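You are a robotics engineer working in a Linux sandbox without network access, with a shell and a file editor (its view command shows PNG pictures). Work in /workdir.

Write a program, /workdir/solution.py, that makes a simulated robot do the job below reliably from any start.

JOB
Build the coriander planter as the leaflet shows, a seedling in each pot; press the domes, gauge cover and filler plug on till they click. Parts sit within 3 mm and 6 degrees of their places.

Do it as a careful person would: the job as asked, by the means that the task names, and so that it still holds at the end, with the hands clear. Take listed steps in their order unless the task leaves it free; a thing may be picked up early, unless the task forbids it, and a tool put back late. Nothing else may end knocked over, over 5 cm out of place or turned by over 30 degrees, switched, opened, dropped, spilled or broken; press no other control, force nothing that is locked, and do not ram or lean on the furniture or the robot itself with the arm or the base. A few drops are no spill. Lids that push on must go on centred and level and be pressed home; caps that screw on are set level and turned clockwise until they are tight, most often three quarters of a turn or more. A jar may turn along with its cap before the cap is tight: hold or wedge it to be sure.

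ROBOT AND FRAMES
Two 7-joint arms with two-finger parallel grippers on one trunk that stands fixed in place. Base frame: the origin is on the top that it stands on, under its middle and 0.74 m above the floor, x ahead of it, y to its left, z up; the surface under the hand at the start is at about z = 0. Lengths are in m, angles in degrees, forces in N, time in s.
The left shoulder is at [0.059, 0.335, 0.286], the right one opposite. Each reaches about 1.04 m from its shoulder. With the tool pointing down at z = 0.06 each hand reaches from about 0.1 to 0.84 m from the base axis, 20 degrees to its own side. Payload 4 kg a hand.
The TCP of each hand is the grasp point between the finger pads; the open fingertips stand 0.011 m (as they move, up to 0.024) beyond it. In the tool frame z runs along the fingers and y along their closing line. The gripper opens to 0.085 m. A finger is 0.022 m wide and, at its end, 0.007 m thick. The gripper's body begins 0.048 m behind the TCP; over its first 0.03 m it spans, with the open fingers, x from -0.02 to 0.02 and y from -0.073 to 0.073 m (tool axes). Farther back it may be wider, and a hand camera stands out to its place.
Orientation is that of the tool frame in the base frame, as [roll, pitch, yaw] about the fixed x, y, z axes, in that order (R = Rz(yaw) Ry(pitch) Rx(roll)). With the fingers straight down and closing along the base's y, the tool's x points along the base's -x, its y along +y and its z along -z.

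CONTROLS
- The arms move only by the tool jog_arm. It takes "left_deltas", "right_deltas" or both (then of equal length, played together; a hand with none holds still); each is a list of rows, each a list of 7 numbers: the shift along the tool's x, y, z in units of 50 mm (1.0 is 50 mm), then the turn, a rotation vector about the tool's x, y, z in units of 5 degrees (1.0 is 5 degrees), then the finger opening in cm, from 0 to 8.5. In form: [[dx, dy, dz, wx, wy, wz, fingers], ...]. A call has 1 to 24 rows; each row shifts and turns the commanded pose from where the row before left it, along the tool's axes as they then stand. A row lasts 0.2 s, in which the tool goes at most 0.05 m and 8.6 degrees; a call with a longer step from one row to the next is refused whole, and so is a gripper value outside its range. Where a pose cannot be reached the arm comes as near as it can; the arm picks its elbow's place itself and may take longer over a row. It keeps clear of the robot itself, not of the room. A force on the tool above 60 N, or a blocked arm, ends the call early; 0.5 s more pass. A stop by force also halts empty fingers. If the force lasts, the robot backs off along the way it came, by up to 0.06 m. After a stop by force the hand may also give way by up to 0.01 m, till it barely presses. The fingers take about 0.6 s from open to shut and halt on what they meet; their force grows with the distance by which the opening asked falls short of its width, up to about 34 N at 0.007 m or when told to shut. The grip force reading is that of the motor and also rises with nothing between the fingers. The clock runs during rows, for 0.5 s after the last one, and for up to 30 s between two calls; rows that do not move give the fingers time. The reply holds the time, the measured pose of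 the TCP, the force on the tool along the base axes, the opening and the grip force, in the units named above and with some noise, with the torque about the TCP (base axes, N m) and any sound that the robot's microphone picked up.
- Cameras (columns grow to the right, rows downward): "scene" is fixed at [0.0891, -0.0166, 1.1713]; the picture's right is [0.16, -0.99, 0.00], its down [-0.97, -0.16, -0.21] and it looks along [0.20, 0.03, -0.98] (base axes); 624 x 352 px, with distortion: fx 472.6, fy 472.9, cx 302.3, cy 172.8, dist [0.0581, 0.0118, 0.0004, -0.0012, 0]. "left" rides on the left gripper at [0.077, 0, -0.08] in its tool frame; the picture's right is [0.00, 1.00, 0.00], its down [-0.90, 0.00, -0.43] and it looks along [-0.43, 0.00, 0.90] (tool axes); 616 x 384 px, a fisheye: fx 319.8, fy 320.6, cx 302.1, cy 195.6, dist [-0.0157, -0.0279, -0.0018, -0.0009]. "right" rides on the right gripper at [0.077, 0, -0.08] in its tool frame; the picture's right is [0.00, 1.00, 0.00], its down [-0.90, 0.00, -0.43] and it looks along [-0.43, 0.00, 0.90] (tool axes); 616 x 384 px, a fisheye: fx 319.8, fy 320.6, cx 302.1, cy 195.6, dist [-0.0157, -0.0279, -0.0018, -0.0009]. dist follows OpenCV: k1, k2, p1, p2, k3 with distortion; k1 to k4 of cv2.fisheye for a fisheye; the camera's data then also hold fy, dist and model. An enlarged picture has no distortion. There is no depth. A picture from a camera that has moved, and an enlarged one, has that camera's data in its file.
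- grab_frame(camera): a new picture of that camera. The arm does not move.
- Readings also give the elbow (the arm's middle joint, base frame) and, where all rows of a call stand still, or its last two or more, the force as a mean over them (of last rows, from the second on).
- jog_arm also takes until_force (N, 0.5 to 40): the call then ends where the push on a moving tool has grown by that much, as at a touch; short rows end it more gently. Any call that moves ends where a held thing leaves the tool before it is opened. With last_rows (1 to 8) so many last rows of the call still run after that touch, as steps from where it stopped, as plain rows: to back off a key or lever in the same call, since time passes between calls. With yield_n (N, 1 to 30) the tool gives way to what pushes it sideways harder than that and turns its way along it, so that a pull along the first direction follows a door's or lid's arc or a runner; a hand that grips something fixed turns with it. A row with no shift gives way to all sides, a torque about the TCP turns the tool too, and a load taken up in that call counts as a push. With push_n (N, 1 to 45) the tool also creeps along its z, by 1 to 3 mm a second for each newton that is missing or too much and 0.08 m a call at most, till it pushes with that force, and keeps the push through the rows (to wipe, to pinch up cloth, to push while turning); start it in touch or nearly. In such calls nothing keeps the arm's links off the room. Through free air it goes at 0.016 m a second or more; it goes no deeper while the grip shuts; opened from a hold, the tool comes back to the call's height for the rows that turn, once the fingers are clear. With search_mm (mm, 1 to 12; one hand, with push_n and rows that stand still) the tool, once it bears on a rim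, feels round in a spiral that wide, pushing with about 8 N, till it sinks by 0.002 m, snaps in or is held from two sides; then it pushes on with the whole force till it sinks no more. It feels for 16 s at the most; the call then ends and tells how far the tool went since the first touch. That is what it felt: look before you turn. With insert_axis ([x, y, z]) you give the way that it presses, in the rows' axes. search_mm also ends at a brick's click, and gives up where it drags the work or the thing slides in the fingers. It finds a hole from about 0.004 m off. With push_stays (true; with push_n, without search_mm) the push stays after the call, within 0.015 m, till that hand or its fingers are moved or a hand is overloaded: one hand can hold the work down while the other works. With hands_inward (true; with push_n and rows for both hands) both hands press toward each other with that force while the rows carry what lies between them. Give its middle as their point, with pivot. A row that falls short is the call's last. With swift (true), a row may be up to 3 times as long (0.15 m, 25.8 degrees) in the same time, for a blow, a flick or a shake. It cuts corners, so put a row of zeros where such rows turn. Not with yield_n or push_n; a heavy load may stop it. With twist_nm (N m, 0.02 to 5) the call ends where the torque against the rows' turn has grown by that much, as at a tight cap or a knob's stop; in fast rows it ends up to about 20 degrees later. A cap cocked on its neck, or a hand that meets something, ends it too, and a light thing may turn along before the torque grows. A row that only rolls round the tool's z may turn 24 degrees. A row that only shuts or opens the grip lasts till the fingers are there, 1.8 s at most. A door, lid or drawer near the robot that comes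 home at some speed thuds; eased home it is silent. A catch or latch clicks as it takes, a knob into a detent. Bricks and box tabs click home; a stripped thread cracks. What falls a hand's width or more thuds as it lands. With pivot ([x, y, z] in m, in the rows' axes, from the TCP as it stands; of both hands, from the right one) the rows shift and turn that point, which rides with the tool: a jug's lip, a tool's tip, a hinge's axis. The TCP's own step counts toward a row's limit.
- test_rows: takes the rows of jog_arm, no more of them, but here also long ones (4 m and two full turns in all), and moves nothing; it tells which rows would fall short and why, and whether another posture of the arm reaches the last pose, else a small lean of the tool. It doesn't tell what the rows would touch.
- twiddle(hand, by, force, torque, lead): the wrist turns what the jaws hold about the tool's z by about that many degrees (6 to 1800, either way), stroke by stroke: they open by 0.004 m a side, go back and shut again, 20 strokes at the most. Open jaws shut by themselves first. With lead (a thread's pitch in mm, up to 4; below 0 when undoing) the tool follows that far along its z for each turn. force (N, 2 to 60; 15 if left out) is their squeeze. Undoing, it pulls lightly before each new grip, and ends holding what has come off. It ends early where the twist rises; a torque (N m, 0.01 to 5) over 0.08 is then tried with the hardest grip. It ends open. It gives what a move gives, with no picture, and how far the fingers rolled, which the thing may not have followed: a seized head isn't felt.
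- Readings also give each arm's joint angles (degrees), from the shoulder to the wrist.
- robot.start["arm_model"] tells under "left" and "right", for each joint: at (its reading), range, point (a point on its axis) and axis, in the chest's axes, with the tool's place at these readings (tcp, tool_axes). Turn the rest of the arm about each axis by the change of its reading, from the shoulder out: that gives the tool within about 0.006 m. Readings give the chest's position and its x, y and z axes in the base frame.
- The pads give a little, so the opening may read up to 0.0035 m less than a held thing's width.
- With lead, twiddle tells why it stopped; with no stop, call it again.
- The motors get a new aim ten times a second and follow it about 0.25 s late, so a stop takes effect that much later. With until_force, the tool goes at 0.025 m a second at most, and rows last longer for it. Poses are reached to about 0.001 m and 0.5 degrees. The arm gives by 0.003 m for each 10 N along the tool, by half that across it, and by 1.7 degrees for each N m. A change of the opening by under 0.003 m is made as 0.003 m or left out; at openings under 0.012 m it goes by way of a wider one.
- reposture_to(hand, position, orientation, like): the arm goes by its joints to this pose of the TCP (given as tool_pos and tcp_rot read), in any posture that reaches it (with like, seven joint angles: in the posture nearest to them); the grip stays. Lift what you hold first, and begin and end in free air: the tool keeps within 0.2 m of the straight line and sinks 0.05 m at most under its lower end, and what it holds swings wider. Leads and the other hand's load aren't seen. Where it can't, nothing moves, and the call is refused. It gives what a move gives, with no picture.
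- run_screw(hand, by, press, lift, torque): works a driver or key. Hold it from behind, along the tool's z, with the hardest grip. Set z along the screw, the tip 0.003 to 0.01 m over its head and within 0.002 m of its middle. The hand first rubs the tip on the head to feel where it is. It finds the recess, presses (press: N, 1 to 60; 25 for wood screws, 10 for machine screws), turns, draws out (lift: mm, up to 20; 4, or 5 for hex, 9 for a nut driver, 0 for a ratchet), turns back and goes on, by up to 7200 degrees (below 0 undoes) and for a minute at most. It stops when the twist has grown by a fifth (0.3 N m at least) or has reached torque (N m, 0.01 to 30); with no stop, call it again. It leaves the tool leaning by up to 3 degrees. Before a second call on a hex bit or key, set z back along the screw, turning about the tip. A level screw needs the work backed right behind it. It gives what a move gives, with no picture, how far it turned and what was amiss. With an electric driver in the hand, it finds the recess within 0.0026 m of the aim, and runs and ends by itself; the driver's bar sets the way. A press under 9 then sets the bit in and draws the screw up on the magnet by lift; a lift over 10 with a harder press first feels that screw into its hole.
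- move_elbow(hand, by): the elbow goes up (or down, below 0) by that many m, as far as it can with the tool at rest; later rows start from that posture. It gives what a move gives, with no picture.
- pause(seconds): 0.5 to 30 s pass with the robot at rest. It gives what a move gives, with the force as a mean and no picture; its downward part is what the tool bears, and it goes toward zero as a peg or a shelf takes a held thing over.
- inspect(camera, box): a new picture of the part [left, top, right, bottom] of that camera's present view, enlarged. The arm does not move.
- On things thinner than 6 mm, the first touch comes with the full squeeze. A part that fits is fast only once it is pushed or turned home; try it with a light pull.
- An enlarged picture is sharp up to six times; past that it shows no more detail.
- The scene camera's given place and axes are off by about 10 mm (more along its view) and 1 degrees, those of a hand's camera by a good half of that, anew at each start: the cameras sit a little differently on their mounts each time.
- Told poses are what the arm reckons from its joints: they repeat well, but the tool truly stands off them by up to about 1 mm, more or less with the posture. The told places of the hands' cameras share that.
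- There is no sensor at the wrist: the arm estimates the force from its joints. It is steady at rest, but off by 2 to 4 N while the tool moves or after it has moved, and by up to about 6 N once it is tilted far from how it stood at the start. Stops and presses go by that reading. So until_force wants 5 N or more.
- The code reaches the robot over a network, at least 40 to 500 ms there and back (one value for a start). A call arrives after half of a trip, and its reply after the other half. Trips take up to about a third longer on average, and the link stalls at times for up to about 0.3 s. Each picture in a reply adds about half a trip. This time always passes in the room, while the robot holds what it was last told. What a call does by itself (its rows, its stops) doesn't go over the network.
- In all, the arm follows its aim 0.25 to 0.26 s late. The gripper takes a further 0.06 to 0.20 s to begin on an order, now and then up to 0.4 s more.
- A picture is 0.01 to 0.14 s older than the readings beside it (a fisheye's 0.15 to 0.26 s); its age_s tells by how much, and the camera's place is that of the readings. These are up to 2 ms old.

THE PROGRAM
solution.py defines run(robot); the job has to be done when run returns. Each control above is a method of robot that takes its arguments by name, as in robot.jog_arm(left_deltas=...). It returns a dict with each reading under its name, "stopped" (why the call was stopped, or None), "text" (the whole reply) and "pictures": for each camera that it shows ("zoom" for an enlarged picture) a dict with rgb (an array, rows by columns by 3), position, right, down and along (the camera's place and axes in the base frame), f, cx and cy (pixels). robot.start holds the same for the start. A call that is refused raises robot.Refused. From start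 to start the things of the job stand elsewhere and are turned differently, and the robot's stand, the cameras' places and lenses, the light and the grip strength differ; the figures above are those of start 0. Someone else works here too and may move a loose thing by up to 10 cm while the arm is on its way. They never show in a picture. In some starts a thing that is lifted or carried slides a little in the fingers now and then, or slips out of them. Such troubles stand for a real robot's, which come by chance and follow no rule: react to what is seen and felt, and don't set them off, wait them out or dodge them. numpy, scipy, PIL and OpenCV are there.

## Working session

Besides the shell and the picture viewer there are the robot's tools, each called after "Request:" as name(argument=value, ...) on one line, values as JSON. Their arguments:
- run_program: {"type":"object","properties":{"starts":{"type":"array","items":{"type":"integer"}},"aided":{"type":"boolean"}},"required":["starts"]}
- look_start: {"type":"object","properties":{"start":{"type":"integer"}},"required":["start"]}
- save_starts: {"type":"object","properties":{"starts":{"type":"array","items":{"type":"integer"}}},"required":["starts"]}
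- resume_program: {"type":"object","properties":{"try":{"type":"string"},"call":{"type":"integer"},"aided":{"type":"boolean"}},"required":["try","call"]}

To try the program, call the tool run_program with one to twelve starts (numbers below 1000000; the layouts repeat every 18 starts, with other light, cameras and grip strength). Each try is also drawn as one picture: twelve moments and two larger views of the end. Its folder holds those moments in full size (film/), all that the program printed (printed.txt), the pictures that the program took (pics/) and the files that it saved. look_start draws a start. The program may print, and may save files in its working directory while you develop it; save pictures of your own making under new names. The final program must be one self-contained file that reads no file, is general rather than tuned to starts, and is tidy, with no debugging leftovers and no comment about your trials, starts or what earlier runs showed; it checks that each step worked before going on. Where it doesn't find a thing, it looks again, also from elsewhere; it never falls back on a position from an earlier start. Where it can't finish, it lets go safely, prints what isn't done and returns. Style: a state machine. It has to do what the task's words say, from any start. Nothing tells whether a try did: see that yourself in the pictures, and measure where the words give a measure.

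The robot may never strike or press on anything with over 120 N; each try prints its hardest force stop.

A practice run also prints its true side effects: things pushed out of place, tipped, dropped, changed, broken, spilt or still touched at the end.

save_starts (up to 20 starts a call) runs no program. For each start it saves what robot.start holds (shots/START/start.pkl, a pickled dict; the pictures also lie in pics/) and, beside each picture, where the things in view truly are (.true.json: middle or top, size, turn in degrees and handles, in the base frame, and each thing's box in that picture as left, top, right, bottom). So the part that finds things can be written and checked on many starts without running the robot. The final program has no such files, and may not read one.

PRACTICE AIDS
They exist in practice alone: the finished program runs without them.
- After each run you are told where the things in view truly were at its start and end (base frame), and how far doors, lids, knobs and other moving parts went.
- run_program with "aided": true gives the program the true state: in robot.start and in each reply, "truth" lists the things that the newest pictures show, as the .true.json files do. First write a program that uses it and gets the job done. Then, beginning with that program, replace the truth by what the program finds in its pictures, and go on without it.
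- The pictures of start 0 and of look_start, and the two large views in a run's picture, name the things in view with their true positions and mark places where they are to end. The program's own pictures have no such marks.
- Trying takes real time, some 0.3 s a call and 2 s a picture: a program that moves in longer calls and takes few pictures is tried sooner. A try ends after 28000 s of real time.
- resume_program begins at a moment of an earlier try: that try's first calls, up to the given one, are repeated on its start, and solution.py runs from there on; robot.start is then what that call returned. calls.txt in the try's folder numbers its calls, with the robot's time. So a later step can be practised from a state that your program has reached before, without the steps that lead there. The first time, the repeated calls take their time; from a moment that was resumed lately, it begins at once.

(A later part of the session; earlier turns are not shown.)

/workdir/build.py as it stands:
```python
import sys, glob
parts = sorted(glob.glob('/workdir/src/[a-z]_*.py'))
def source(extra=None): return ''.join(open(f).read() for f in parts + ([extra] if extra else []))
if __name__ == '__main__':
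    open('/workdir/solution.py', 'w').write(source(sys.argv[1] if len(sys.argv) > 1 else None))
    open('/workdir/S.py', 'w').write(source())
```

```bash
cd /workdir && cat plan_test.py; cat x_debug.py; cat t20.py
```

```text
"""Planning-only test: kinematic robot, perfect vision, scene from a pickle."""
import sys, time, pickle, glob, numpy as np, S, fake
from S import *
KINDS={k.name:k for k in list(LYING)+[DECK]}
class FV:
    def __init__(s,arm): s.blockers=[]; s.camera=arm.camera()
    def frames(s,*a): return True
def test(layout, verbose=False):
    f=f'scenes/{layout}.pkl' if layout.isdigit() else sorted(glob.glob(f'runs/{layout}/scene*.pkl'))[0]
    d=pickle.load(open(f,'rb')); robot=fake.Fake(int(layout) if layout.isdigit() else pickle.load(open(f'runs/{layout}/start.pkl','rb'))); j=Job(robot); log=[]
    S.take_stock=lambda *a:None; Arm.snap=lambda a,*x:FV(a)
    S.fit_resting=lambda t,*a:Thing(t.kind,t.pose,0.9); S.find_again=lambda t,*a:t; S.calibrate=lambda a,v,f:f
    S.refine=lambda gs,*a,**k:[replace(g.thing) for g in gs]; S.support=lambda *a:(0.9,1)
    fixt={BOARD:Thing(BOARD,Pose(*d['board'])),TANK:Thing(TANK,Pose(*d['fitted'][0])),DECK:[Thing(DECK,Pose(p,R)) for n,p,R,b in d['loose'] if n=='deck'][0]}
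    S.find_fixture=lambda kind,*a: fixt[kind]; S.find_board=lambda *a: fixt[BOARD]
    survey=j.survey
    def sv():
        r=survey(); j.scene.loose=[Thing(KINDS[n],Pose(p,R),0.9) for n,p,R,b in d['loose']]; return r
    j.survey=sv
    jog=robot.jog_arm
    def jog2(**kw):
        r=jog(**kw)
        for a in j.arms:
            if robot.gap[a.hand]<0.009:
                P=a.chain.pose(robot.q[a.hand]); w=a.hold.width if a.load else min(holds(j.part,j.scene.floor()),key=lambda h:apart(h.tool,P)[0]*500+apart(h.tool,P)[1]).width
                r[a.hand+'_finger_gap']=w
        r['heard']='click'
        if kw.get('until_force')==6 and j.seat.aim<0 and j.arm.load and j.height()<15:
            a=j.arm; P=a.tool_for(j.seat.pose()); robot.q[a.hand]=a.chain.settle(robot.q[a.hand],P.p,P.R)[0]; g=r[a.hand+'_finger_gap']; r=robot.reply(); r[a.hand+'_finger_gap']=g; r['stopped']='touch'
        return r
    robot.jog_arm=jog2
    rep=robot.reposture_to
    def rep2(**kw):
        r=rep(**kw)
        for a in j.arms:
            if a.load: r[a.hand+'_finger_gap']=a.hold.width
        return r
    robot.reposture_to=rep2
    g=j.grasp
    def g2():
        r=g()
        if j.arm.load: log.append(f"{j.part.kind.name[:2]}{j.arm.hand[0].upper()}{'' if r is State.CARRY else '~'}{j.arm.hold.cost:.1f}")
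        return r
    j.grasp=g2
    def search():
        print('  missing', j.seat.kind.name); j.seat.part=Thing(j.seat.kind,j.seat.pose()); return State.CHOOSE
    j.search=search
    S.MOST_SETBACKS=8
    t=time.time(); j.run()
    print(f'layout {layout}: robot {robot.t:.0f}s calls {robot.n} rep {robot.nrep} cpu {time.time()-t:.0f}s setbacks {j.setbacks} |',' '.join(log), flush=True)
    return j
if __name__=='__main__':
    for l in sys.argv[1:]: test(l)

# ---- debugging hooks
import time, pickle, traceback, sys as _sys
_LOG = open('log.txt', 'w')
_T0 = time.process_time(); _N = [0]; _J = []
def log(*a):
    j = _J[0] if _J else None
    print(f"[{max(x.reply['time_s'] for x in j.arms) if j else 0:6.1f} c{_N[0]} cpu{time.process_time()-_T0:.0f}]", *a, file=_LOG, flush=True)
def mm(v): return np.round(np.asarray(v)*1000, 1).tolist()
def desc(t): return f"{t.kind.name}@{np.round(t.middle*1000).astype(int).tolist()} ax{np.round(t.pose.axis,2).tolist()} b{t.belief:.2f}"
class _Robot:
    def __init__(s, r): s.r = r; s.start = r.start; s.Refused = r.Refused; s.pics = []
    def __getattr__(s, name):
        def call(**kw):
            _N[0] += 1
            try: rep = getattr(s.r, name)(**kw)
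            except s.Refused as e:
                _N[0] -= 1; log('REFUSED', name, str(e)[:500], {k: np.round(v, 3).tolist() for k, v in kw.items() if k in ('like', 'position', 'orientation')}, [a.q.tolist() for a in _J[0].arms]); raise
            opts = {k: v for k, v in kw.items() if not k.endswith('deltas') and k not in ('like','position','orientation','box','camera')}
            h = 'left' if 'left_deltas' in kw else 'right' if 'right_deltas' in kw else kw.get('hand')
            if name == 'inspect': s.pics.append(_N[0])
            extra = [l for l in rep['text'].split('\n') if not l.startswith(('left_', 'right_', 'time_s', 'chest', 'Picture', 'pictures', 'left joints', 'right joints'))] if name != 'inspect' else ''
            extra = [l.replace('the force on the tool changed by as much as was asked', 'touch').split('; the commanded pose')[0] for l in extra]
            if h and h+'_tool_pos' in rep and (opts or rep['stopped'] or extra or np.linalg.norm(rep[h+'_contact_force']) > 7 or _STATE[0] in ('INSERT', 'PRESS')):
                log('   ', name, opts, mm(rep[h+'_tool_pos']), 'F', rep[h+'_contact_force'], 'gap', rep[h+'_finger_gap'], ' | '.join(extra)[:400])
            elif name == 'test_rows' and 'fall short' in rep['text']: log('   ', rep['text'][:300])
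            return rep
        return call
def overlay(view, things, name, solids=()):
    im = np.clip((view.image[:, :, ::-1]-10)*max(1, 110/view.image.mean()), 0, 255).astype(np.uint8).copy()
    for k, t in enumerate(things):
        P = t.pose.apply(outline(t.kind, t.pose.local(view.camera.p), 100 if t.kind.round else 300)[0])
        for u, v in view.project(P[~hidden(view.blockers+list(solids), P, view.camera.p)]):
            if abs(u) < 3000 and abs(v) < 3000: cv2.circle(im, (int(u*8), int(v*8)), 7, [(0,0,255),(255,0,255),(0,255,255)][k%3], -1, cv2.LINE_AA, 3)
    cv2.imwrite(f'o{_N[0]:03d}_{name}.jpg', im, [cv2.IMWRITE_JPEG_QUALITY, 88])
def _wrap(cls, name, after=None, before=None):
    f = getattr(cls, name)
    def g(self, *a, **k):
        if before: before(self, *a)
        try: r = f(self, *a, **k)
        except Setback as e:
            if name in [s.name.lower() for s in State]: log('SETBACK', name, e)
            raise
        if after: after(self, r, *a)
        return r
    setattr(cls, name, g)
_STATE = ['']
for _s in State:
    if hasattr(Job, _s.name.lower()): _wrap(Job, _s.name.lower(), before=lambda j, n=_s.name: _STATE.__setitem__(0, n) or log(n, j.arm.hand, (desc(j.part) if n in ('APPROACH','GRASP') else '')))
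def _scene(j): return dict(board=(j.scene.board.pose.p, j.scene.board.pose.R), fitted=[(s.part.pose.p, s.part.pose.R) if s.part else None for s in j.scene.seats],
    loose=[(t.kind.name, t.pose.p, t.pose.R, t.belief) for t in j.scene.loose], cor={a.hand: a.correction for a in j.arms}, q={a.hand: a.q for a in j.arms})
def _dump(j): pickle.dump(_scene(j), open(f'scene{_N[0]:03d}.pkl', 'wb'))
_wrap(Job, 'survey', lambda j, r: (_dump(j), log('\n  '.join(desc(t) for t in [j.scene.board, j.scene.seats[0].part]+sorted(j.scene.loose, key=lambda t: t.kind.name)), [(mm(a.correction[:3]), np.degrees(a.correction[3:]).round(2).tolist()) for a in j.arms])))
_wrap(Job, 'look_round', lambda j, r, *a: overlay(j.views[0], [t for t in j.scene.loose if j.views[0].frames(t.middle)], 'look'))
_wrap(Job, 'grasp', lambda j, r: j.arm.load and log('    held', desc(j.part), 'gap', mm(j.arm.gap), 'w', mm(j.arm.hold.width), 'open', mm(j.arm.hold.opening), f'cost {j.arm.hold.cost:.1f} tilt {angle_between(j.arm.pose.axis,-UP):.0f} slant {angle_between(j.arm.load.pose.axis,-UP):.0f}', 'foot', mm(j.arm.load.pose.p), 'ax', j.arm.load.pose.axis.round(3)))
_SUP = []
_support = support
def support(t, views, solids=()):
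    r = _support(t, views, solids); _SUP.append((t, r)); del _SUP[:-70]; return r
def _inhand(a, r, v, *x):
    j = _J[0]; n = 1 if a.load.belief > SURE and _SUP[-1][1][0] == a.load.belief else len(x[1] if len(x)>1 else SLIDES)
    log('    in hand foot', mm(a.load.pose.p), 'ax', a.load.pose.axis.round(3), f'b{a.load.belief:.2f}', ' '.join(f'{s[1][0]*100:.0f}' for s in _SUP[-n:][:5]) if n > 1 else '')
    overlay(v, [a.held()]+([j.seat.host.part] if j.seat and j.seat.host.part else []), 'hand')
_wrap(Arm, 'measure_load', _inhand)
_wrap(Job, 'aim', lambda j, r, *a: log('    aim', desc(j.part), f'shift {mm(_SUP[-1][0].pose.p-_SUP[-2][0].pose.p)} all {_SUP[-2][1][0]:.2f} close {_SUP[-1][1][0]:.2f}/{_SUP[-1][1][1]:.1f}'))
_wrap(Job, 'locate_seat', lambda j, r, *a: log('    seat', mm(j.seat.pose().p), f'yaw {heading_of(j.scene.carrier().pose.R[:,0]):.2f} b{r:.2f}'))
_wrap(Arm, 'let_go', before=lambda a, *x: log('    let go', mm(a.held().pose.p), 'rel seat', mm(_J[0].seat.pose().local(a.held().pose.p)), 'clicked' if a.clicked else ''))
def _home(j, r, seat, views):
    t, b = _SUP[-1]; log('    check', t.kind.name, mm(seat.pose().local(t.pose.p)), f'tilt {angle_between(t.pose.axis,UP):.1f} b{b[0]:.2f}/{b[1]:.1f}', 'ok' if r else 'BAD')
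    overlay(views[0], [t], 'check')
_wrap(Job, 'is_home', _home)
_wrap(Job, 'try_again', before=lambda j, t: log('AGAIN', t, f'{j.height():.1f}'))
_META = []
def _snap(a, v, *x):
    _META.append(dict(call=_N[0], hand=a.hand, pose=(a.pose.p, a.pose.R), gap=a.gap, q={b.hand: b.q for b in (a, a.other)}, cor=a.correction.copy(), state=_STATE[0],
        load=a.load and (a.load.kind.name, a.load.pose.p, a.load.pose.R), scene=a.scene.board and _scene(_J[0]), seat=_J[0].seat and a.scene.seats.index(_J[0].seat)))
    pickle.dump(_META, open('views.pkl', 'wb'))
_wrap(Arm, 'snap', _snap)
MOST_SETBACKS, MOST_SWEEPS = 10, 1
_wrap(Arm, 'fingers', lambda a, r, o: o == 0 and log('    shut', mm(a.gap), a.reply[a.hand+'_gripper_force']))
def run(robot):
    pickle.dump(dict(robot.start), open('start.pkl', 'wb'))
    j = Job(_Robot(robot)); _J.append(j)
    try: j.run()
    except Exception: log(traceback.format_exc()); print(traceback.format_exc()[-600:])
    log('END setbacks', j.setbacks)
import plan_test as P, sys
from plan_test import *
from top import top
from mont import mont
class Stop(Exception): pass
ims=[]
def rec(j):
    parts=[p for p in j.scene.loose if p.kind is j.seat.kind]
    for p in parts:
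        print(p.kind.name,(p.middle*1000).round(),p.pose.axis.round(2), 'clear holds',len(j.options(p)[j.arm]), 'all', len(holds(p,j.scene.floor())))
        for a in j.arms:
            o=j.options(p)[a]
            if not o: continue
            a.shunned=[]; c=a.costs(o,OPEN,j.scene.solids())
            for i in np.argsort(c)[:4]:
                if np.isfinite(c[i]):
                    st=o[i][1]; solids=a.obstacles()
                    print('  ',a.hand,f'{c[i]:.1f}',st[1].axis.round(2),st[1].R[:,0].round(2),[[bool(fn(st,so,lambda p:True)) for fn in (a.jog_route,a.joint_route)] for so in ([],j.scene.solids(),solids)], [bool(a.route(st,OPEN,b)) for b in (0,1)], 'end', clearance(solids+a.column,carried(hand_balls(OPEN),st[0].p,st[0].R)).round(4))
    print([(a.q,a.pose.p) for a in j.arms])
    ims.append(top(j,760)); pickle.dump(None,open('tmp/x','wb')); raise Stop
Job.recover=rec
for l in sys.argv[1:]:
    try: test(l)
    except Stop: pass
mont(ims,'tmp/a.jpg',2,760)
```

```bash
cd /workdir && pkill -f plan_test; sed -i "s/ and j.arm.load and j.height()<15:/ and j.arm.load:/" plan_test.py && export OMP_NUM_THREADS=1 OPENBLAS_NUM_THREADS=1 && python3 build.py x_debug.py && (timeout 500 python3 plan_test.py 5 8 > tmp/p1.txt 2>&1 & timeout 500 python3 plan_test.py 12 2 > tmp/p2.txt 2>&1; wait); cat tmp/p1.txt tmp/p2.txt
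```

```text
reset: the right arm finds no clear way
choose: no dome can be taken
choose: no dome can be taken
choose: no dome can be taken
choose: no dome can be taken
choose: no dome can be taken
choose: no dome can be taken
choose: no dome can be taken
Not fitted: dome
layout 5: robot 1096s calls 459 rep 5 cpu 107s setbacks 8 | wiL0.0 wiL0.0 wiL0.3 wiR~5.2 wiR0.0 deR0.0 flR~4.0 flR0.0 fiL0.3 gaR~4.7 gaR0.0 poL0.0 poL0.0 poL~4.5 poL0.0 poL~10.5 poL~4.4 poL0.0 seL0.0 seL0.0 seL0.0 seR~4.2 seL0.0 doR~5.0 doR0.0 doR~5.3 doR0.0 doR~9.3 doR~4.2 doR0.0
grasp: the left arm finds no way to the wick
grasp: the left arm finds no way to the wick
grasp: the left arm finds no way to the wick
grasp: the left arm finds no way to the wick
reset: the right arm finds no clear way
reset: the right arm finds no clear way
reset: the right arm finds no clear way
reset: the right arm finds no clear way
Not fitted: wick, deck, float, filler plug, gauge cover, pot, pot, pot, pot, seedling, seedling, seedling, seedling, dome, dome, dome, dome
layout 8: robot 312s calls 124 rep 2 cpu 37s setbacks 8 | wiR0.1 wiR1.2 wiR~4.1 wiR0.0 doR~7.2 wiR~4.3
reset: the right arm finds no clear way
The planter is built.
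layout 12: robot 1085s calls 452 rep 15 cpu 114s setbacks 1 | wiR0.3 wiL0.4 wiL0.3 wiL~4.7 wiL0.0 deL2.0 flR0.0 fiL0.2 gaR~5.1 gaR0.0 poL0.0 poL0.0 poR~5.0 poL0.0 poL~10.1 poL~4.2 poL0.0 seL0.0 seL0.0 seL0.0 seL~8.0 seL~4.1 seL0.0 doR~4.5 doR0.0 doR~5.0 doR0.0 doR~4.3 doL0.0 doR~4.5 doR0.0
grasp: the right arm finds no way to the dome
grasp: the right arm finds no way to the dome
grasp: the right arm finds no way to the dome
grasp: the right arm finds no way to the dome
grasp: the right arm finds no way to the dome
grasp: the right arm finds no way to the dome
grasp: the right arm finds no way to the dome
grasp: the right arm finds no way to the dome
Not fitted: dome
layout 2: robot 1127s calls 462 rep 7 cpu 105s setbacks 8 | wiR0.1 wiL0.0 wiR0.2 wiR~4.2 wiR0.0 deR0.0 flR0.0 fiR~4.2 fiL0.0 gaR~8.7 gaR~4.2 gaR0.0 poL0.0 poL0.0 poL~4.0 poL0.0 poL~9.8 poL~4.3 poL0.0 seL0.0 seL0.1 seR0.0 seR0.0 doR~5.3 doR0.0 doR~5.9 doL0.0 doR~10.1 doR~4.2 doR0.0
```

```bash
cd /workdir && cat top.py fake.py; export OMP_NUM_THREADS=1 OPENBLAS_NUM_THREADS=1; (timeout 500 python3 plan_test.py 14 15 16 17 > tmp/p1.txt 2>&1 &) ; ls scenes shots | head -80
```

```text
import cv2, numpy as np
from S import *
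from ov import COL
def top(job, size=520, text=''):
    sc=job.scene; s=size/1.25; H=int(0.85*s); im=np.full((H,size,3),235,np.uint8)
    px=lambda P: np.int32(np.c_[(0.62-P[:,1])*s,(0.8-P[:,0])*s]*8)
    def solid(so,c,fill=True):
        if so.radius: P=so.pose.apply(np.vstack([circle(0,0,z*so.half[2]*1000,so.radius*1000,16) for z in (-1,1)]))
        else: P=corners(so)
        P=np.clip(P,-1.5,1.5); h=cv2.convexHull(px(P))
        cv2.fillConvexPoly(im,h,c,cv2.LINE_AA,3) if fill else cv2.polylines(im,[h],True,c,1,cv2.LINE_AA,3)
    solid(sc.on_board([SLAB])[0],(200,200,200))
    for so in POST[:2]+sc.on_board(WALLS+LEAFLET+HOLDERS)+[a.column[0] for a in job.arms]: solid(so,(130,130,130))
    for t in sc.fitted()+sc.loose:
        for so in t.solids(): solid(so,COL.get(t.kind.name,(90,60,0)),t.kind.round)
    cv2.putText(im,text,(5,15),0,0.5,(0,0,0),1); return im
"""Kinematic stand-in for the robot."""
import pickle, numpy as np
from S import *
class Fake:
    class Refused(Exception): pass
    def __init__(s, start):
        s.start = pickle.load(open(f'/workdir/shots/{start}/start.pkl','rb')) if isinstance(start,int) else start
        s.ch = {h: Chain(s.start,h) for h in HANDS}; s.q = {h: np.array(s.start[h+'_joint angles']) for h in HANDS}
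        s.gap = {h: 0.085 for h in HANDS}; s.t = 0; s.n = 0; s.nrep = 0
    def reply(s):
        r = dict(stopped=None, text='', time_s=round(s.t,1))
        for h in HANDS:
            P = s.ch[h].pose(s.q[h])
            r.update({h+'_joint angles': s.q[h].round(1), h+'_tool_pos': P.p, h+'_tcp_rot': Rotation.from_matrix(P.R).as_euler('xyz',degrees=True), h+'_finger_gap': s.gap[h], h+'_contact_force':[0,0,0]})
        return r
    def jog_arm(s, left_deltas=None, right_deltas=None, **kw):
        h = 'left' if left_deltas else 'right'; rows = left_deltas or right_deltas
        P = s.ch[h].pose(s.q[h]); assert len(rows) <= 24
        for r in rows:
            r = np.array(r); assert np.linalg.norm(r[:3]) <= 1 and np.linalg.norm(r[3:6])*5 <= 8.6, r
            P = P.nudged([*(r[:3]*0.05), *np.radians(r[3:6]*5)]); s.q[h] = s.ch[h].settle(s.q[h], P.p, P.R)[0]; s.gap[h] = r[6]/100
        s.t += 0.2*len(rows)+0.7; s.n += 1
        return s.reply()
    def reposture_to(s, hand, position, orientation, like):
        s.t += max(3, np.abs(s.q[hand]-like).max()/20); s.q[hand] = np.array(like); s.nrep += 1
        return s.reply()
    def inspect(s, camera, box): return dict(pictures=dict(zoom={}))
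    def test_rows(s, **kw): return dict(text='every row is in reach')
scenes:
0.pkl
1.pkl
11.pkl
12.pkl
14.pkl
15.pkl
16.pkl
17.pkl
2.pkl
3.pkl
4.pkl
5.pkl
6.pkl
7.pkl
8.pkl
9.pkl

shots:
0
1
10
11
12
13
14
15
16
17
2
3
4
5
6
7
8
9
```

Request:
run_program(starts=[55,57,58,60,61,63,64,65])

```text
start 55: the program ran to its end; ended at 1558 s after 691 calls; force stops 0; side effects: none; picture: runs/020_start55/film.png
truly, at the start (base frame, m): planter deck middle [0.418, 0.062, 0.028], turned -89.0 degrees; clay wick middle [0.179, -0.342, 0.018], turned 144.0 degrees; plant pot middle [0.144, 0.215, 0.023], turned -89.0 degrees; coriander seedling middle [0.238, 0.306, 0.059], turned -148.0 degrees; clay wick middle [0.226, -0.38, 0.03], turned 32.0 degrees; plant pot middle [0.496, 0.396, 0.038], turned 92.0 degrees; coriander seedling middle [0.287, 0.506, 0.018], turned 12.0 degrees; clay wick middle [0.308, -0.333, 0.03], turned 159.0 degrees; plant pot middle [0.17, 0.328, 0.026], turned 177.0 degrees; coriander seedling middle [0.518, 0.307, 0.059], turned -39.0 degrees; clay wick middle [0.372, -0.291, 0.03], turned 0.0 degrees; plant pot middle [0.439, 0.3, 0.038], turned -32.0 degrees; coriander seedling middle [0.366, 0.419, 0.059], turned 4.0 degrees; gauge float middle [0.27, -0.37, 0.067], turned -90.0 degrees; plant dome middle [0.216, -0.212, 0.038], turned -141.0 degrees; plant dome middle [0.313, -0.244, 0.038], turned -105.0 degrees
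truly, at the end (base frame, m): planter deck middle [0.291, 0.016, 0.09], turned -90.0 degrees; clay wick middle [0.291, 0.009, 0.036], turned -114.0 degrees; plant pot middle [0.291, -0.055, 0.077], turned 8.0 degrees; coriander seedling middle [0.293, 0.011, 0.102], turned 178.0 degrees; clay wick middle [0.291, -0.057, 0.036], turned 70.0 degrees; plant pot middle [0.291, 0.074, 0.077], turned 38.0 degrees; coriander seedling middle [0.29, -0.056, 0.102], turned -11.0 degrees; clay wick middle [0.291, 0.076, 0.036], turned -110.0 degrees; plant pot middle [0.292, 0.011, 0.077], turned -69.0 degrees; coriander seedling middle [0.289, 0.14, 0.102], turned -111.0 degrees; clay wick middle [0.29, 0.142, 0.036], turned 25.0 degrees; plant pot middle [0.291, 0.141, 0.077], turned -96.0 degrees; coriander seedling middle [0.29, 0.075, 0.102], turned -56.0 degrees; gauge float middle [0.315, -0.121, 0.073], turned -100.0 degrees; plant dome middle [0.291, -0.055, 0.13], turned 12.0 degrees; plant dome middle [0.292, 0.011, 0.13], turned -106.0 degrees
The planter is built.

start 57: the program ran to its end; ended at 1554 s after 791 calls; force stops 0; side effects: none; picture: runs/020_start57/film.png
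truly, at the start (base frame, m): planter deck middle [0.455, 0.015, 0.028], turned -90.0 degrees; clay wick middle [0.385, -0.181, 0.03], turned 104.0 degrees; plant pot middle [0.312, 0.488, 0.023], turned 23.0 degrees; coriander seedling middle [0.175, 0.18, 0.047], turned -77.0 degrees; clay wick middle [0.173, -0.361, 0.018], turned 36.0 degrees; plant pot middle [0.278, 0.298, 0.038], turned 47.0 degrees; coriander seedling middle [0.459, 0.371, 0.059], turned -90.0 degrees; clay wick middle [0.356, -0.421, 0.018], turned -128.0 degrees; plant pot middle [0.391, 0.303, 0.038], turned -108.0 degrees; coriander seedling middle [0.129, 0.26, 0.018], turned -92.0 degrees; clay wick middle [0.377, -0.115, 0.03], turned 45.0 degrees; plant pot middle [0.484, 0.275, 0.038], turned -90.0 degrees; coriander seedling middle [0.592, 0.398, 0.018], turned -92.0 degrees; gauge float middle [0.27, -0.37, 0.067], turned -90.0 degrees; plant dome middle [0.447, -0.341, 0.038], turned 106.0 degrees; plant dome middle [0.174, -0.025, 0.035], turned 76.0 degrees
truly, at the end (base frame, m): planter deck middle [0.29, 0.016, 0.09], turned -90.0 degrees; clay wick middle [0.291, 0.075, 0.036], turned 163.0 degrees; plant pot middle [0.291, -0.055, 0.077], turned -90.0 degrees; coriander seedling middle [0.291, 0.075, 0.102], turned -130.0 degrees; clay wick middle [0.291, -0.056, 0.036], turned 116.0 degrees; plant pot middle [0.292, 0.011, 0.077], turned 51.0 degrees; coriander seedling middle [0.29, 0.141, 0.102], turned -151.0 degrees; clay wick middle [0.29, 0.142, 0.036], turned -35.0 degrees; plant pot middle [0.291, 0.075, 0.077], turned -134.0 degrees; coriander seedling middle [0.292, -0.056, 0.102], turned -22.0 degrees; clay wick middle [0.291, 0.009, 0.036], turned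 75.0 degrees; plant pot middle [0.289, 0.142, 0.077], turned -134.0 degrees; coriander seedling middle [0.292, 0.012, 0.102], turned 163.0 degrees; gauge float middle [0.315, -0.119, 0.073], turned -11.0 degrees; plant dome middle [0.289, 0.142, 0.13], turned -138.0 degrees; plant dome middle [0.174, -0.025, 0.035], turned 75.0 degrees
grasp: the dome is not where it was seen
grasp: the dome is not where it was seen
grasp: the dome is not where it was seen
grasp: the dome is not where it was seen
grasp: the left arm stopped on its way (it fell short)
grasp: the dome is not where it was seen
grasp: the dome is not where it was seen
grasp: the dome is not where it was seen
grasp: the dome is not where it was seen
grasp: the dome is not where it was seen
Not fitted: dome

start 58: the program ran to its end; ended at 1472 s after 780 calls; force stops 0; side effects: none; picture: runs/020_start58/film.png
truly, at the start (base frame, m): planter deck middle [0.455, -0.085, 0.028], turned -90.0 degrees; clay wick middle [0.305, -0.441, 0.03], turned 28.0 degrees; plant pot middle [0.422, 0.297, 0.038], turned 111.0 degrees; coriander seedling middle [0.339, 0.165, 0.059], turned 173.0 degrees; clay wick middle [0.203, -0.257, 0.03], turned 8.0 degrees; plant pot middle [0.146, 0.369, 0.023], turned -179.0 degrees; coriander seedling middle [0.125, 0.023, 0.018], turned 95.0 degrees; clay wick middle [0.377, -0.134, 0.03], turned 166.0 degrees; plant pot middle [0.331, 0.322, 0.038], turned -56.0 degrees; coriander seedling middle [0.504, 0.351, 0.047], turned -10.0 degrees; clay wick middle [0.295, -0.277, 0.03], turned 30.0 degrees; plant pot middle [0.406, 0.184, 0.038], turned -2.0 degrees; coriander seedling middle [0.512, 0.217, 0.059], turned -146.0 degrees;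 gauge float middle [0.27, -0.47, 0.067], turned -90.0 degrees; plant dome middle [0.188, -0.459, 0.038], turned 80.0 degrees; plant dome middle [0.318, -0.335, 0.051], turned -90.0 degrees
truly, at the end (base frame, m): planter deck middle [0.291, -0.084, 0.09], turned -90.0 degrees; clay wick middle [0.29, -0.025, 0.036], turned 135.0 degrees; plant pot middle [0.289, 0.041, 0.077], turned 60.0 degrees; coriander seedling middle [0.291, -0.025, 0.102], turned 140.0 degrees; clay wick middle [0.291, -0.091, 0.036], turned 42.0 degrees; plant pot middle [0.292, -0.156, 0.077], turned -94.0 degrees; coriander seedling middle [0.293, -0.155, 0.102], turned -86.0 degrees; clay wick middle [0.29, 0.041, 0.036], turned -133.0 degrees; plant pot middle [0.29, -0.089, 0.077], turned -108.0 degrees; coriander seedling middle [0.292, -0.089, 0.102], turned -88.0 degrees; plant pot middle [0.29, -0.025, 0.077], turned -51.0 degrees; coriander seedling middle [0.288, 0.042, 0.102], turned -172.0 degrees; gauge float middle [0.316, -0.221, 0.073], turned -35.0 degrees; plant dome middle [0.292, -0.156, 0.13], turned 157.0 degrees; plant dome middle [0.289, 0.041, 0.13], turned -83.0 degrees; plant dome middle [0.29, -0.089, 0.13], turned 70.0 degrees
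insert: the wick sits askew in the fingers
grasp: the fingers missed the filler plug
grasp: the hand met something on its way to the dome
The planter is built.

start 60: the program ran to its end; ended at 1460 s after 779 calls; force stops 0; side effects: none; picture: runs/020_start60/film.png
truly, at the start (base frame, m): planter deck middle [0.455, -0.085, 0.028], turned -90.0 degrees; clay wick middle [0.171, -0.438, 0.018], turned -39.0 degrees; plant pot middle [0.27, 0.169, 0.038], turned -66.0 degrees; coriander seedling middle [0.142, 0.26, 0.018], turned -54.0 degrees; clay wick middle [0.549, -0.319, 0.018], turned 83.0 degrees; plant pot middle [0.476, 0.263, 0.038], turned -92.0 degrees; coriander seedling middle [0.449, 0.405, 0.018], turned -7.0 degrees; clay wick middle [0.221, -0.467, 0.03], turned 90.0 degrees; plant pot middle [0.156, -0.076, 0.023], turned -47.0 degrees; coriander seedling middle [0.261, 0.397, 0.018], turned -2.0 degrees; clay wick middle [0.233, -0.279, 0.03], turned -50.0 degrees; plant pot middle [0.486, 0.154, 0.038], turned -90.0 degrees; coriander seedling middle [0.387, 0.351, 0.047], turned -154.0 degrees; gauge float middle [0.27, -0.47, 0.067], turned -90.0 degrees; plant dome middle [0.096, -0.14, 0.026], turned 14.0 degrees; plant dome middle [0.305, -0.297, 0.038], turned -5.0 degrees
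truly, at the end (base frame, m): planter deck middle [0.29, -0.085, 0.09], turned -90.0 degrees; clay wick middle [0.29, -0.09, 0.036], turned -145.0 degrees; plant pot middle [0.289, -0.092, 0.077], turned -99.0 degrees; coriander seedling middle [0.29, -0.158, 0.102], turned 18.0 degrees; clay wick middle [0.29, 0.041, 0.036], turned 151.0 degrees; plant pot middle [0.29, -0.027, 0.077], turned -147.0 degrees; coriander seedling middle [0.288, -0.026, 0.102], turned -99.0 degrees; clay wick middle [0.29, -0.157, 0.036], turned -15.0 degrees; plant pot middle [0.29, -0.157, 0.077], turned -29.0 degrees; coriander seedling middle [0.29, -0.093, 0.102], turned 108.0 degrees; plant pot middle [0.291, 0.041, 0.077], turned -136.0 degrees; coriander seedling middle [0.293, 0.041, 0.102], turned 140.0 degrees; gauge float middle [0.314, -0.22, 0.073], turned -16.0 degrees; plant dome middle [0.29, -0.157, 0.13], turned 10.0 degrees; plant dome middle [0.291, 0.041, 0.13], turned -138.0 degrees; plant dome middle [0.289, -0.092, 0.13], turned 79.0 degrees
reset: the left hand lost its part
grasp: the hand met something on its way to the dome
reset: the right arm took another posture than planned
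The planter is built.

start 61: the program ran to its end; ended at 1377 s after 641 calls; force stops 0; side effects: none; picture: runs/020_start61/film.png
truly, at the start (base frame, m): planter deck middle [0.424, -0.056, 0.028], turned 87.0 degrees; clay wick middle [0.261, -0.323, 0.03], turned 64.0 degrees; plant pot middle [0.226, 0.23, 0.038], turned -150.0 degrees; coriander seedling middle [0.354, 0.321, 0.059], turned 3.0 degrees; clay wick middle [0.509, -0.402, 0.03], turned 17.0 degrees; plant pot middle [0.293, 0.153, 0.038], turned -2.0 degrees; coriander seedling middle [0.46, 0.324, 0.059], turned -172.0 degrees; clay wick middle [0.303, -0.52, 0.018], turned 56.0 degrees; plant pot middle [0.289, 0.33, 0.038], turned 3.0 degrees; coriander seedling middle [0.405, 0.166, 0.059], turned -87.0 degrees; clay wick middle [0.499, -0.26, 0.03], turned 39.0 degrees; plant pot middle [0.418, 0.24, 0.038], turned -10.0 degrees; coriander seedling middle [0.515, 0.24, 0.059], turned 89.0 degrees; gauge float middle [0.27, -0.47, 0.067], turned -90.0 degrees; plant dome middle [0.145, -0.409, 0.026], turned 130.0 degrees; plant dome middle [0.318, -0.335, 0.051], turned -90.0 degrees
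truly, at the end (base frame, m): planter deck middle [0.29, -0.086, 0.09], turned -90.0 degrees; clay wick middle [0.291, -0.157, 0.036], turned 66.0 degrees; plant pot middle [0.289, -0.092, 0.077], turned -163.0 degrees; coriander seedling middle [0.289, -0.092, 0.102], turned -40.0 degrees; clay wick middle [0.29, -0.025, 0.036], turned 111.0 degrees; plant pot middle [0.291, -0.027, 0.077], turned -10.0 degrees; coriander seedling middle [0.291, -0.158, 0.102], turned 101.0 degrees; clay wick middle [0.291, -0.091, 0.036], turned 162.0 degrees; plant pot middle [0.29, -0.159, 0.077], turned -30.0 degrees; coriander seedling middle [0.292, -0.026, 0.102], turned -121.0 degrees; clay wick middle [0.29, 0.041, 0.036], turned 162.0 degrees; plant pot middle [0.289, 0.04, 0.077], turned -55.0 degrees; coriander seedling middle [0.29, 0.04, 0.102], turned 23.0 degrees; gauge float middle [0.315, -0.221, 0.073], turned 11.0 degrees; plant dome middle [0.289, -0.092, 0.13], turned -53.0 degrees; plant dome middle [0.289, 0.04, 0.13], turned -13.0 degrees
grasp: the fingers missed the pot
reset: the right arm stopped on its way (stopped in row 2 (right hand): the arm was blocked (upper arm on something outside); the commanded pose is now the measured one)
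The planter is built.

start 63: the program ran to its end; ended at 1386 s after 675 calls; force stops 0; side effects: none; picture: runs/020_start63/film.png
truly, at the start (base frame, m): planter deck middle [0.455, 0.015, 0.028], turned -90.0 degrees; clay wick middle [0.252, -0.182, 0.03], turned -103.0 degrees; plant pot middle [0.195, 0.234, 0.038], turned 27.0 degrees; coriander seedling middle [0.278, 0.363, 0.059], turned -26.0 degrees; clay wick middle [0.216, -0.261, 0.03], turned -4.0 degrees; plant pot middle [0.335, 0.484, 0.023], turned 140.0 degrees; coriander seedling middle [0.398, 0.371, 0.059], turned -103.0 degrees; clay wick middle [0.36, -0.412, 0.018], turned 101.0 degrees; plant pot middle [0.408, 0.263, 0.038], turned -60.0 degrees; coriander seedling middle [0.246, 0.431, 0.059], turned -97.0 degrees; clay wick middle [0.544, -0.374, 0.018], turned -22.0 degrees; plant pot middle [0.493, 0.497, 0.023], turned -173.0 degrees; coriander seedling middle [0.325, 0.262, 0.059], turned 63.0 degrees; gauge float middle [0.27, -0.37, 0.067], turned -90.0 degrees; plant dome middle [0.199, -0.379, 0.038], turned 12.0 degrees; plant dome middle [0.109, 0.007, 0.026], turned -26.0 degrees
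truly, at the end (base frame, m): planter deck middle [0.29, 0.016, 0.09], turned -90.0 degrees; plant pot middle [0.291, 0.076, 0.077], turned 56.0 degrees; coriander seedling middle [0.292, 0.011, 0.102], turned -86.0 degrees; clay wick middle [0.291, 0.009, 0.036], turned 21.0 degrees; plant pot middle [0.291, 0.012, 0.077], turned 180.0 degrees; coriander seedling middle [0.291, 0.139, 0.102], turned 176.0 degrees; clay wick middle [0.291, 0.076, 0.036], turned 169.0 degrees; plant pot middle [0.291, 0.141, 0.077], turned -69.0 degrees; coriander seedling middle [0.29, -0.055, 0.102], turned 138.0 degrees; clay wick middle [0.291, 0.142, 0.036], turned 79.0 degrees; plant pot middle [0.291, -0.055, 0.077], turned 159.0 degrees; coriander seedling middle [0.291, 0.076, 0.102], turned 38.0 degrees; gauge float middle [0.314, -0.121, 0.073], turned 1.0 degrees; plant dome middle [0.291, -0.055, 0.13], turned 120.0 degrees; plant dome middle [0.291, 0.076, 0.13], turned -14.0 degrees; plant dome middle [0.291, 0.141, 0.13], turned 116.0 degrees
reset: the right arm stopped on its way (stopped in row 3 (right hand): the arm was blocked (upper arm on something outside); the commanded pose is now the measured one)
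reset: the left hand lost its part
The planter is built.

start 64: the program ran to its end; ended at 1559 s after 746 calls; force stops 0; side effects: none; picture: runs/020_start64/film.png
truly, at the start (base frame, m): planter deck middle [0.401, -0.059, 0.028], turned 81.0 degrees; clay wick middle [0.34, -0.282, 0.03], turned 141.0 degrees; plant pot middle [0.081, 0.082, 0.023], turned 84.0 degrees; coriander seedling middle [0.07, 0.249, 0.018], turned 73.0 degrees; clay wick middle [0.228, -0.392, 0.03], turned 115.0 degrees; plant pot middle [0.251, 0.227, 0.038], turned 85.0 degrees; coriander seedling middle [0.313, 0.317, 0.059], turned -179.0 degrees; clay wick middle [0.498, -0.492, 0.018], turned 12.0 degrees; plant pot middle [0.226, 0.141, 0.038], turned -25.0 degrees; coriander seedling middle [0.391, 0.354, 0.047], turned -81.0 degrees; clay wick middle [0.151, -0.468, 0.03], turned 92.0 degrees; plant pot middle [0.442, 0.199, 0.038], turned 27.0 degrees; coriander seedling middle [0.152, 0.176, 0.059], turned -94.0 degrees; gauge float middle [0.22, -0.47, 0.067], turned -90.0 degrees; plant dome middle [0.309, -0.606, 0.026], turned -101.0 degrees; plant dome middle [0.008, -0.159, 0.026], turned -178.0 degrees
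truly, at the end (base frame, m): planter deck middle [0.24, -0.085, 0.09], turned -90.0 degrees; clay wick middle [0.24, -0.025, 0.036], turned -162.0 degrees; plant pot middle [0.24, -0.158, 0.077], turned -35.0 degrees; coriander seedling middle [0.281, -0.017, 0.109], turned -25.0 degrees; clay wick middle [0.24, -0.157, 0.036], turned -24.0 degrees; plant pot middle [0.239, -0.092, 0.077], turned 82.0 degrees; coriander seedling middle [0.238, -0.092, 0.102], turned 160.0 degrees; clay wick middle [0.24, 0.041, 0.036], turned 92.0 degrees; plant pot middle [0.239, -0.025, 0.077], turned -51.0 degrees; coriander seedling middle [0.24, 0.039, 0.102], turned -169.0 degrees; clay wick middle [0.241, -0.091, 0.036], turned 80.0 degrees; plant pot middle [0.241, 0.04, 0.077], turned -18.0 degrees; coriander seedling middle [0.239, -0.025, 0.102], turned -129.0 degrees; gauge float middle [0.264, -0.22, 0.073], turned 78.0 degrees; plant dome middle [0.309, -0.606, 0.026], turned -101.0 degrees; plant dome middle [0.008, -0.159, 0.026], turned -178.0 degrees
carry: the left hand lost its part
verify: the seedling is not home
carry: the right arm stopped on its way (it fell short)
carry: the right arm stopped on its way (it fell short)
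carry: the right arm stopped on its way (it fell short)
carry: the right arm stopped on its way (it fell short)
carry: the right arm stopped on its way (it fell short)
carry: the right arm stopped on its way (it fell short)
carry: the right arm stopped on its way (it fell short)
carry: the right arm stopped on its way (it fell short)
Not fitted: seedling, seedling, dome, dome, dome, dome

start 65: the program ran to its end; ended at 1607 s after 848 calls; force stops 0; side effects: none; picture: runs/020_start65/film.png
truly, at the start (base frame, m): planter deck middle [0.467, 0.035, 0.028], turned 96.0 degrees; clay wick middle [0.52, -0.309, 0.03], turned -78.0 degrees; plant pot middle [0.147, 0.197, 0.023], turned 34.0 degrees; coriander seedling middle [0.124, 0.242, 0.018], turned 100.0 degrees; clay wick middle [0.433, -0.401, 0.03], turned -36.0 degrees; plant pot middle [0.278, 0.284, 0.038], turned -29.0 degrees; coriander seedling middle [0.335, 0.408, 0.059], turned 54.0 degrees; clay wick middle [0.182, -0.391, 0.018], turned 178.0 degrees; plant pot middle [0.401, 0.275, 0.038], turned -90.0 degrees; coriander seedling middle [0.268, 0.416, 0.059], turned 130.0 degrees; clay wick middle [0.232, -0.382, 0.03], turned 59.0 degrees; plant pot middle [0.516, 0.429, 0.038], turned 5.0 degrees; coriander seedling middle [0.451, 0.401, 0.059], turned -95.0 degrees; gauge float middle [0.27, -0.37, 0.067], turned -90.0 degrees; plant dome middle [0.195, -0.283, 0.038], turned -12.0 degrees; plant dome middle [0.656, -0.329, 0.026], turned 23.0 degrees
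truly, at the end (base frame, m): planter deck middle [0.29, 0.015, 0.09], turned -90.0 degrees; clay wick middle [0.289, 0.076, 0.036], turned 8.0 degrees; plant pot middle [0.29, -0.057, 0.077], turned -109.0 degrees; coriander seedling middle [0.291, -0.056, 0.102], turned -155.0 degrees; clay wick middle [0.29, 0.141, 0.036], turned 116.0 degrees; plant pot middle [0.288, 0.009, 0.077], turned -57.0 degrees; coriander seedling middle [0.289, 0.072, 0.102], turned 1.0 degrees; clay wick middle [0.29, 0.009, 0.036], turned -142.0 degrees; plant pot middle [0.289, 0.073, 0.077], turned -76.0 degrees; coriander seedling middle [0.288, 0.01, 0.102], turned 93.0 degrees; clay wick middle [0.291, -0.057, 0.036], turned 102.0 degrees; plant pot middle [0.288, 0.14, 0.077], turned -61.0 degrees; coriander seedling middle [0.289, 0.141, 0.102], turned -158.0 degrees; gauge float middle [0.315, -0.121, 0.073], turned -40.0 degrees; plant dome middle [0.29, -0.057, 0.13], turned 69.0 degrees; plant dome middle [0.288, 0.009, 0.13], turned 155.0 degrees
grasp: the left arm stopped on its way (it fell short)
reset: the left arm finds no clear way
reset: the left arm finds no clear way
choose: no pot can be taken
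approach: the right arm stopped on its way (stopped in row 12 (right hand): the arm was blocked (upper arm on something outside); the commanded pose is now the measured one)
The planter is built.
```

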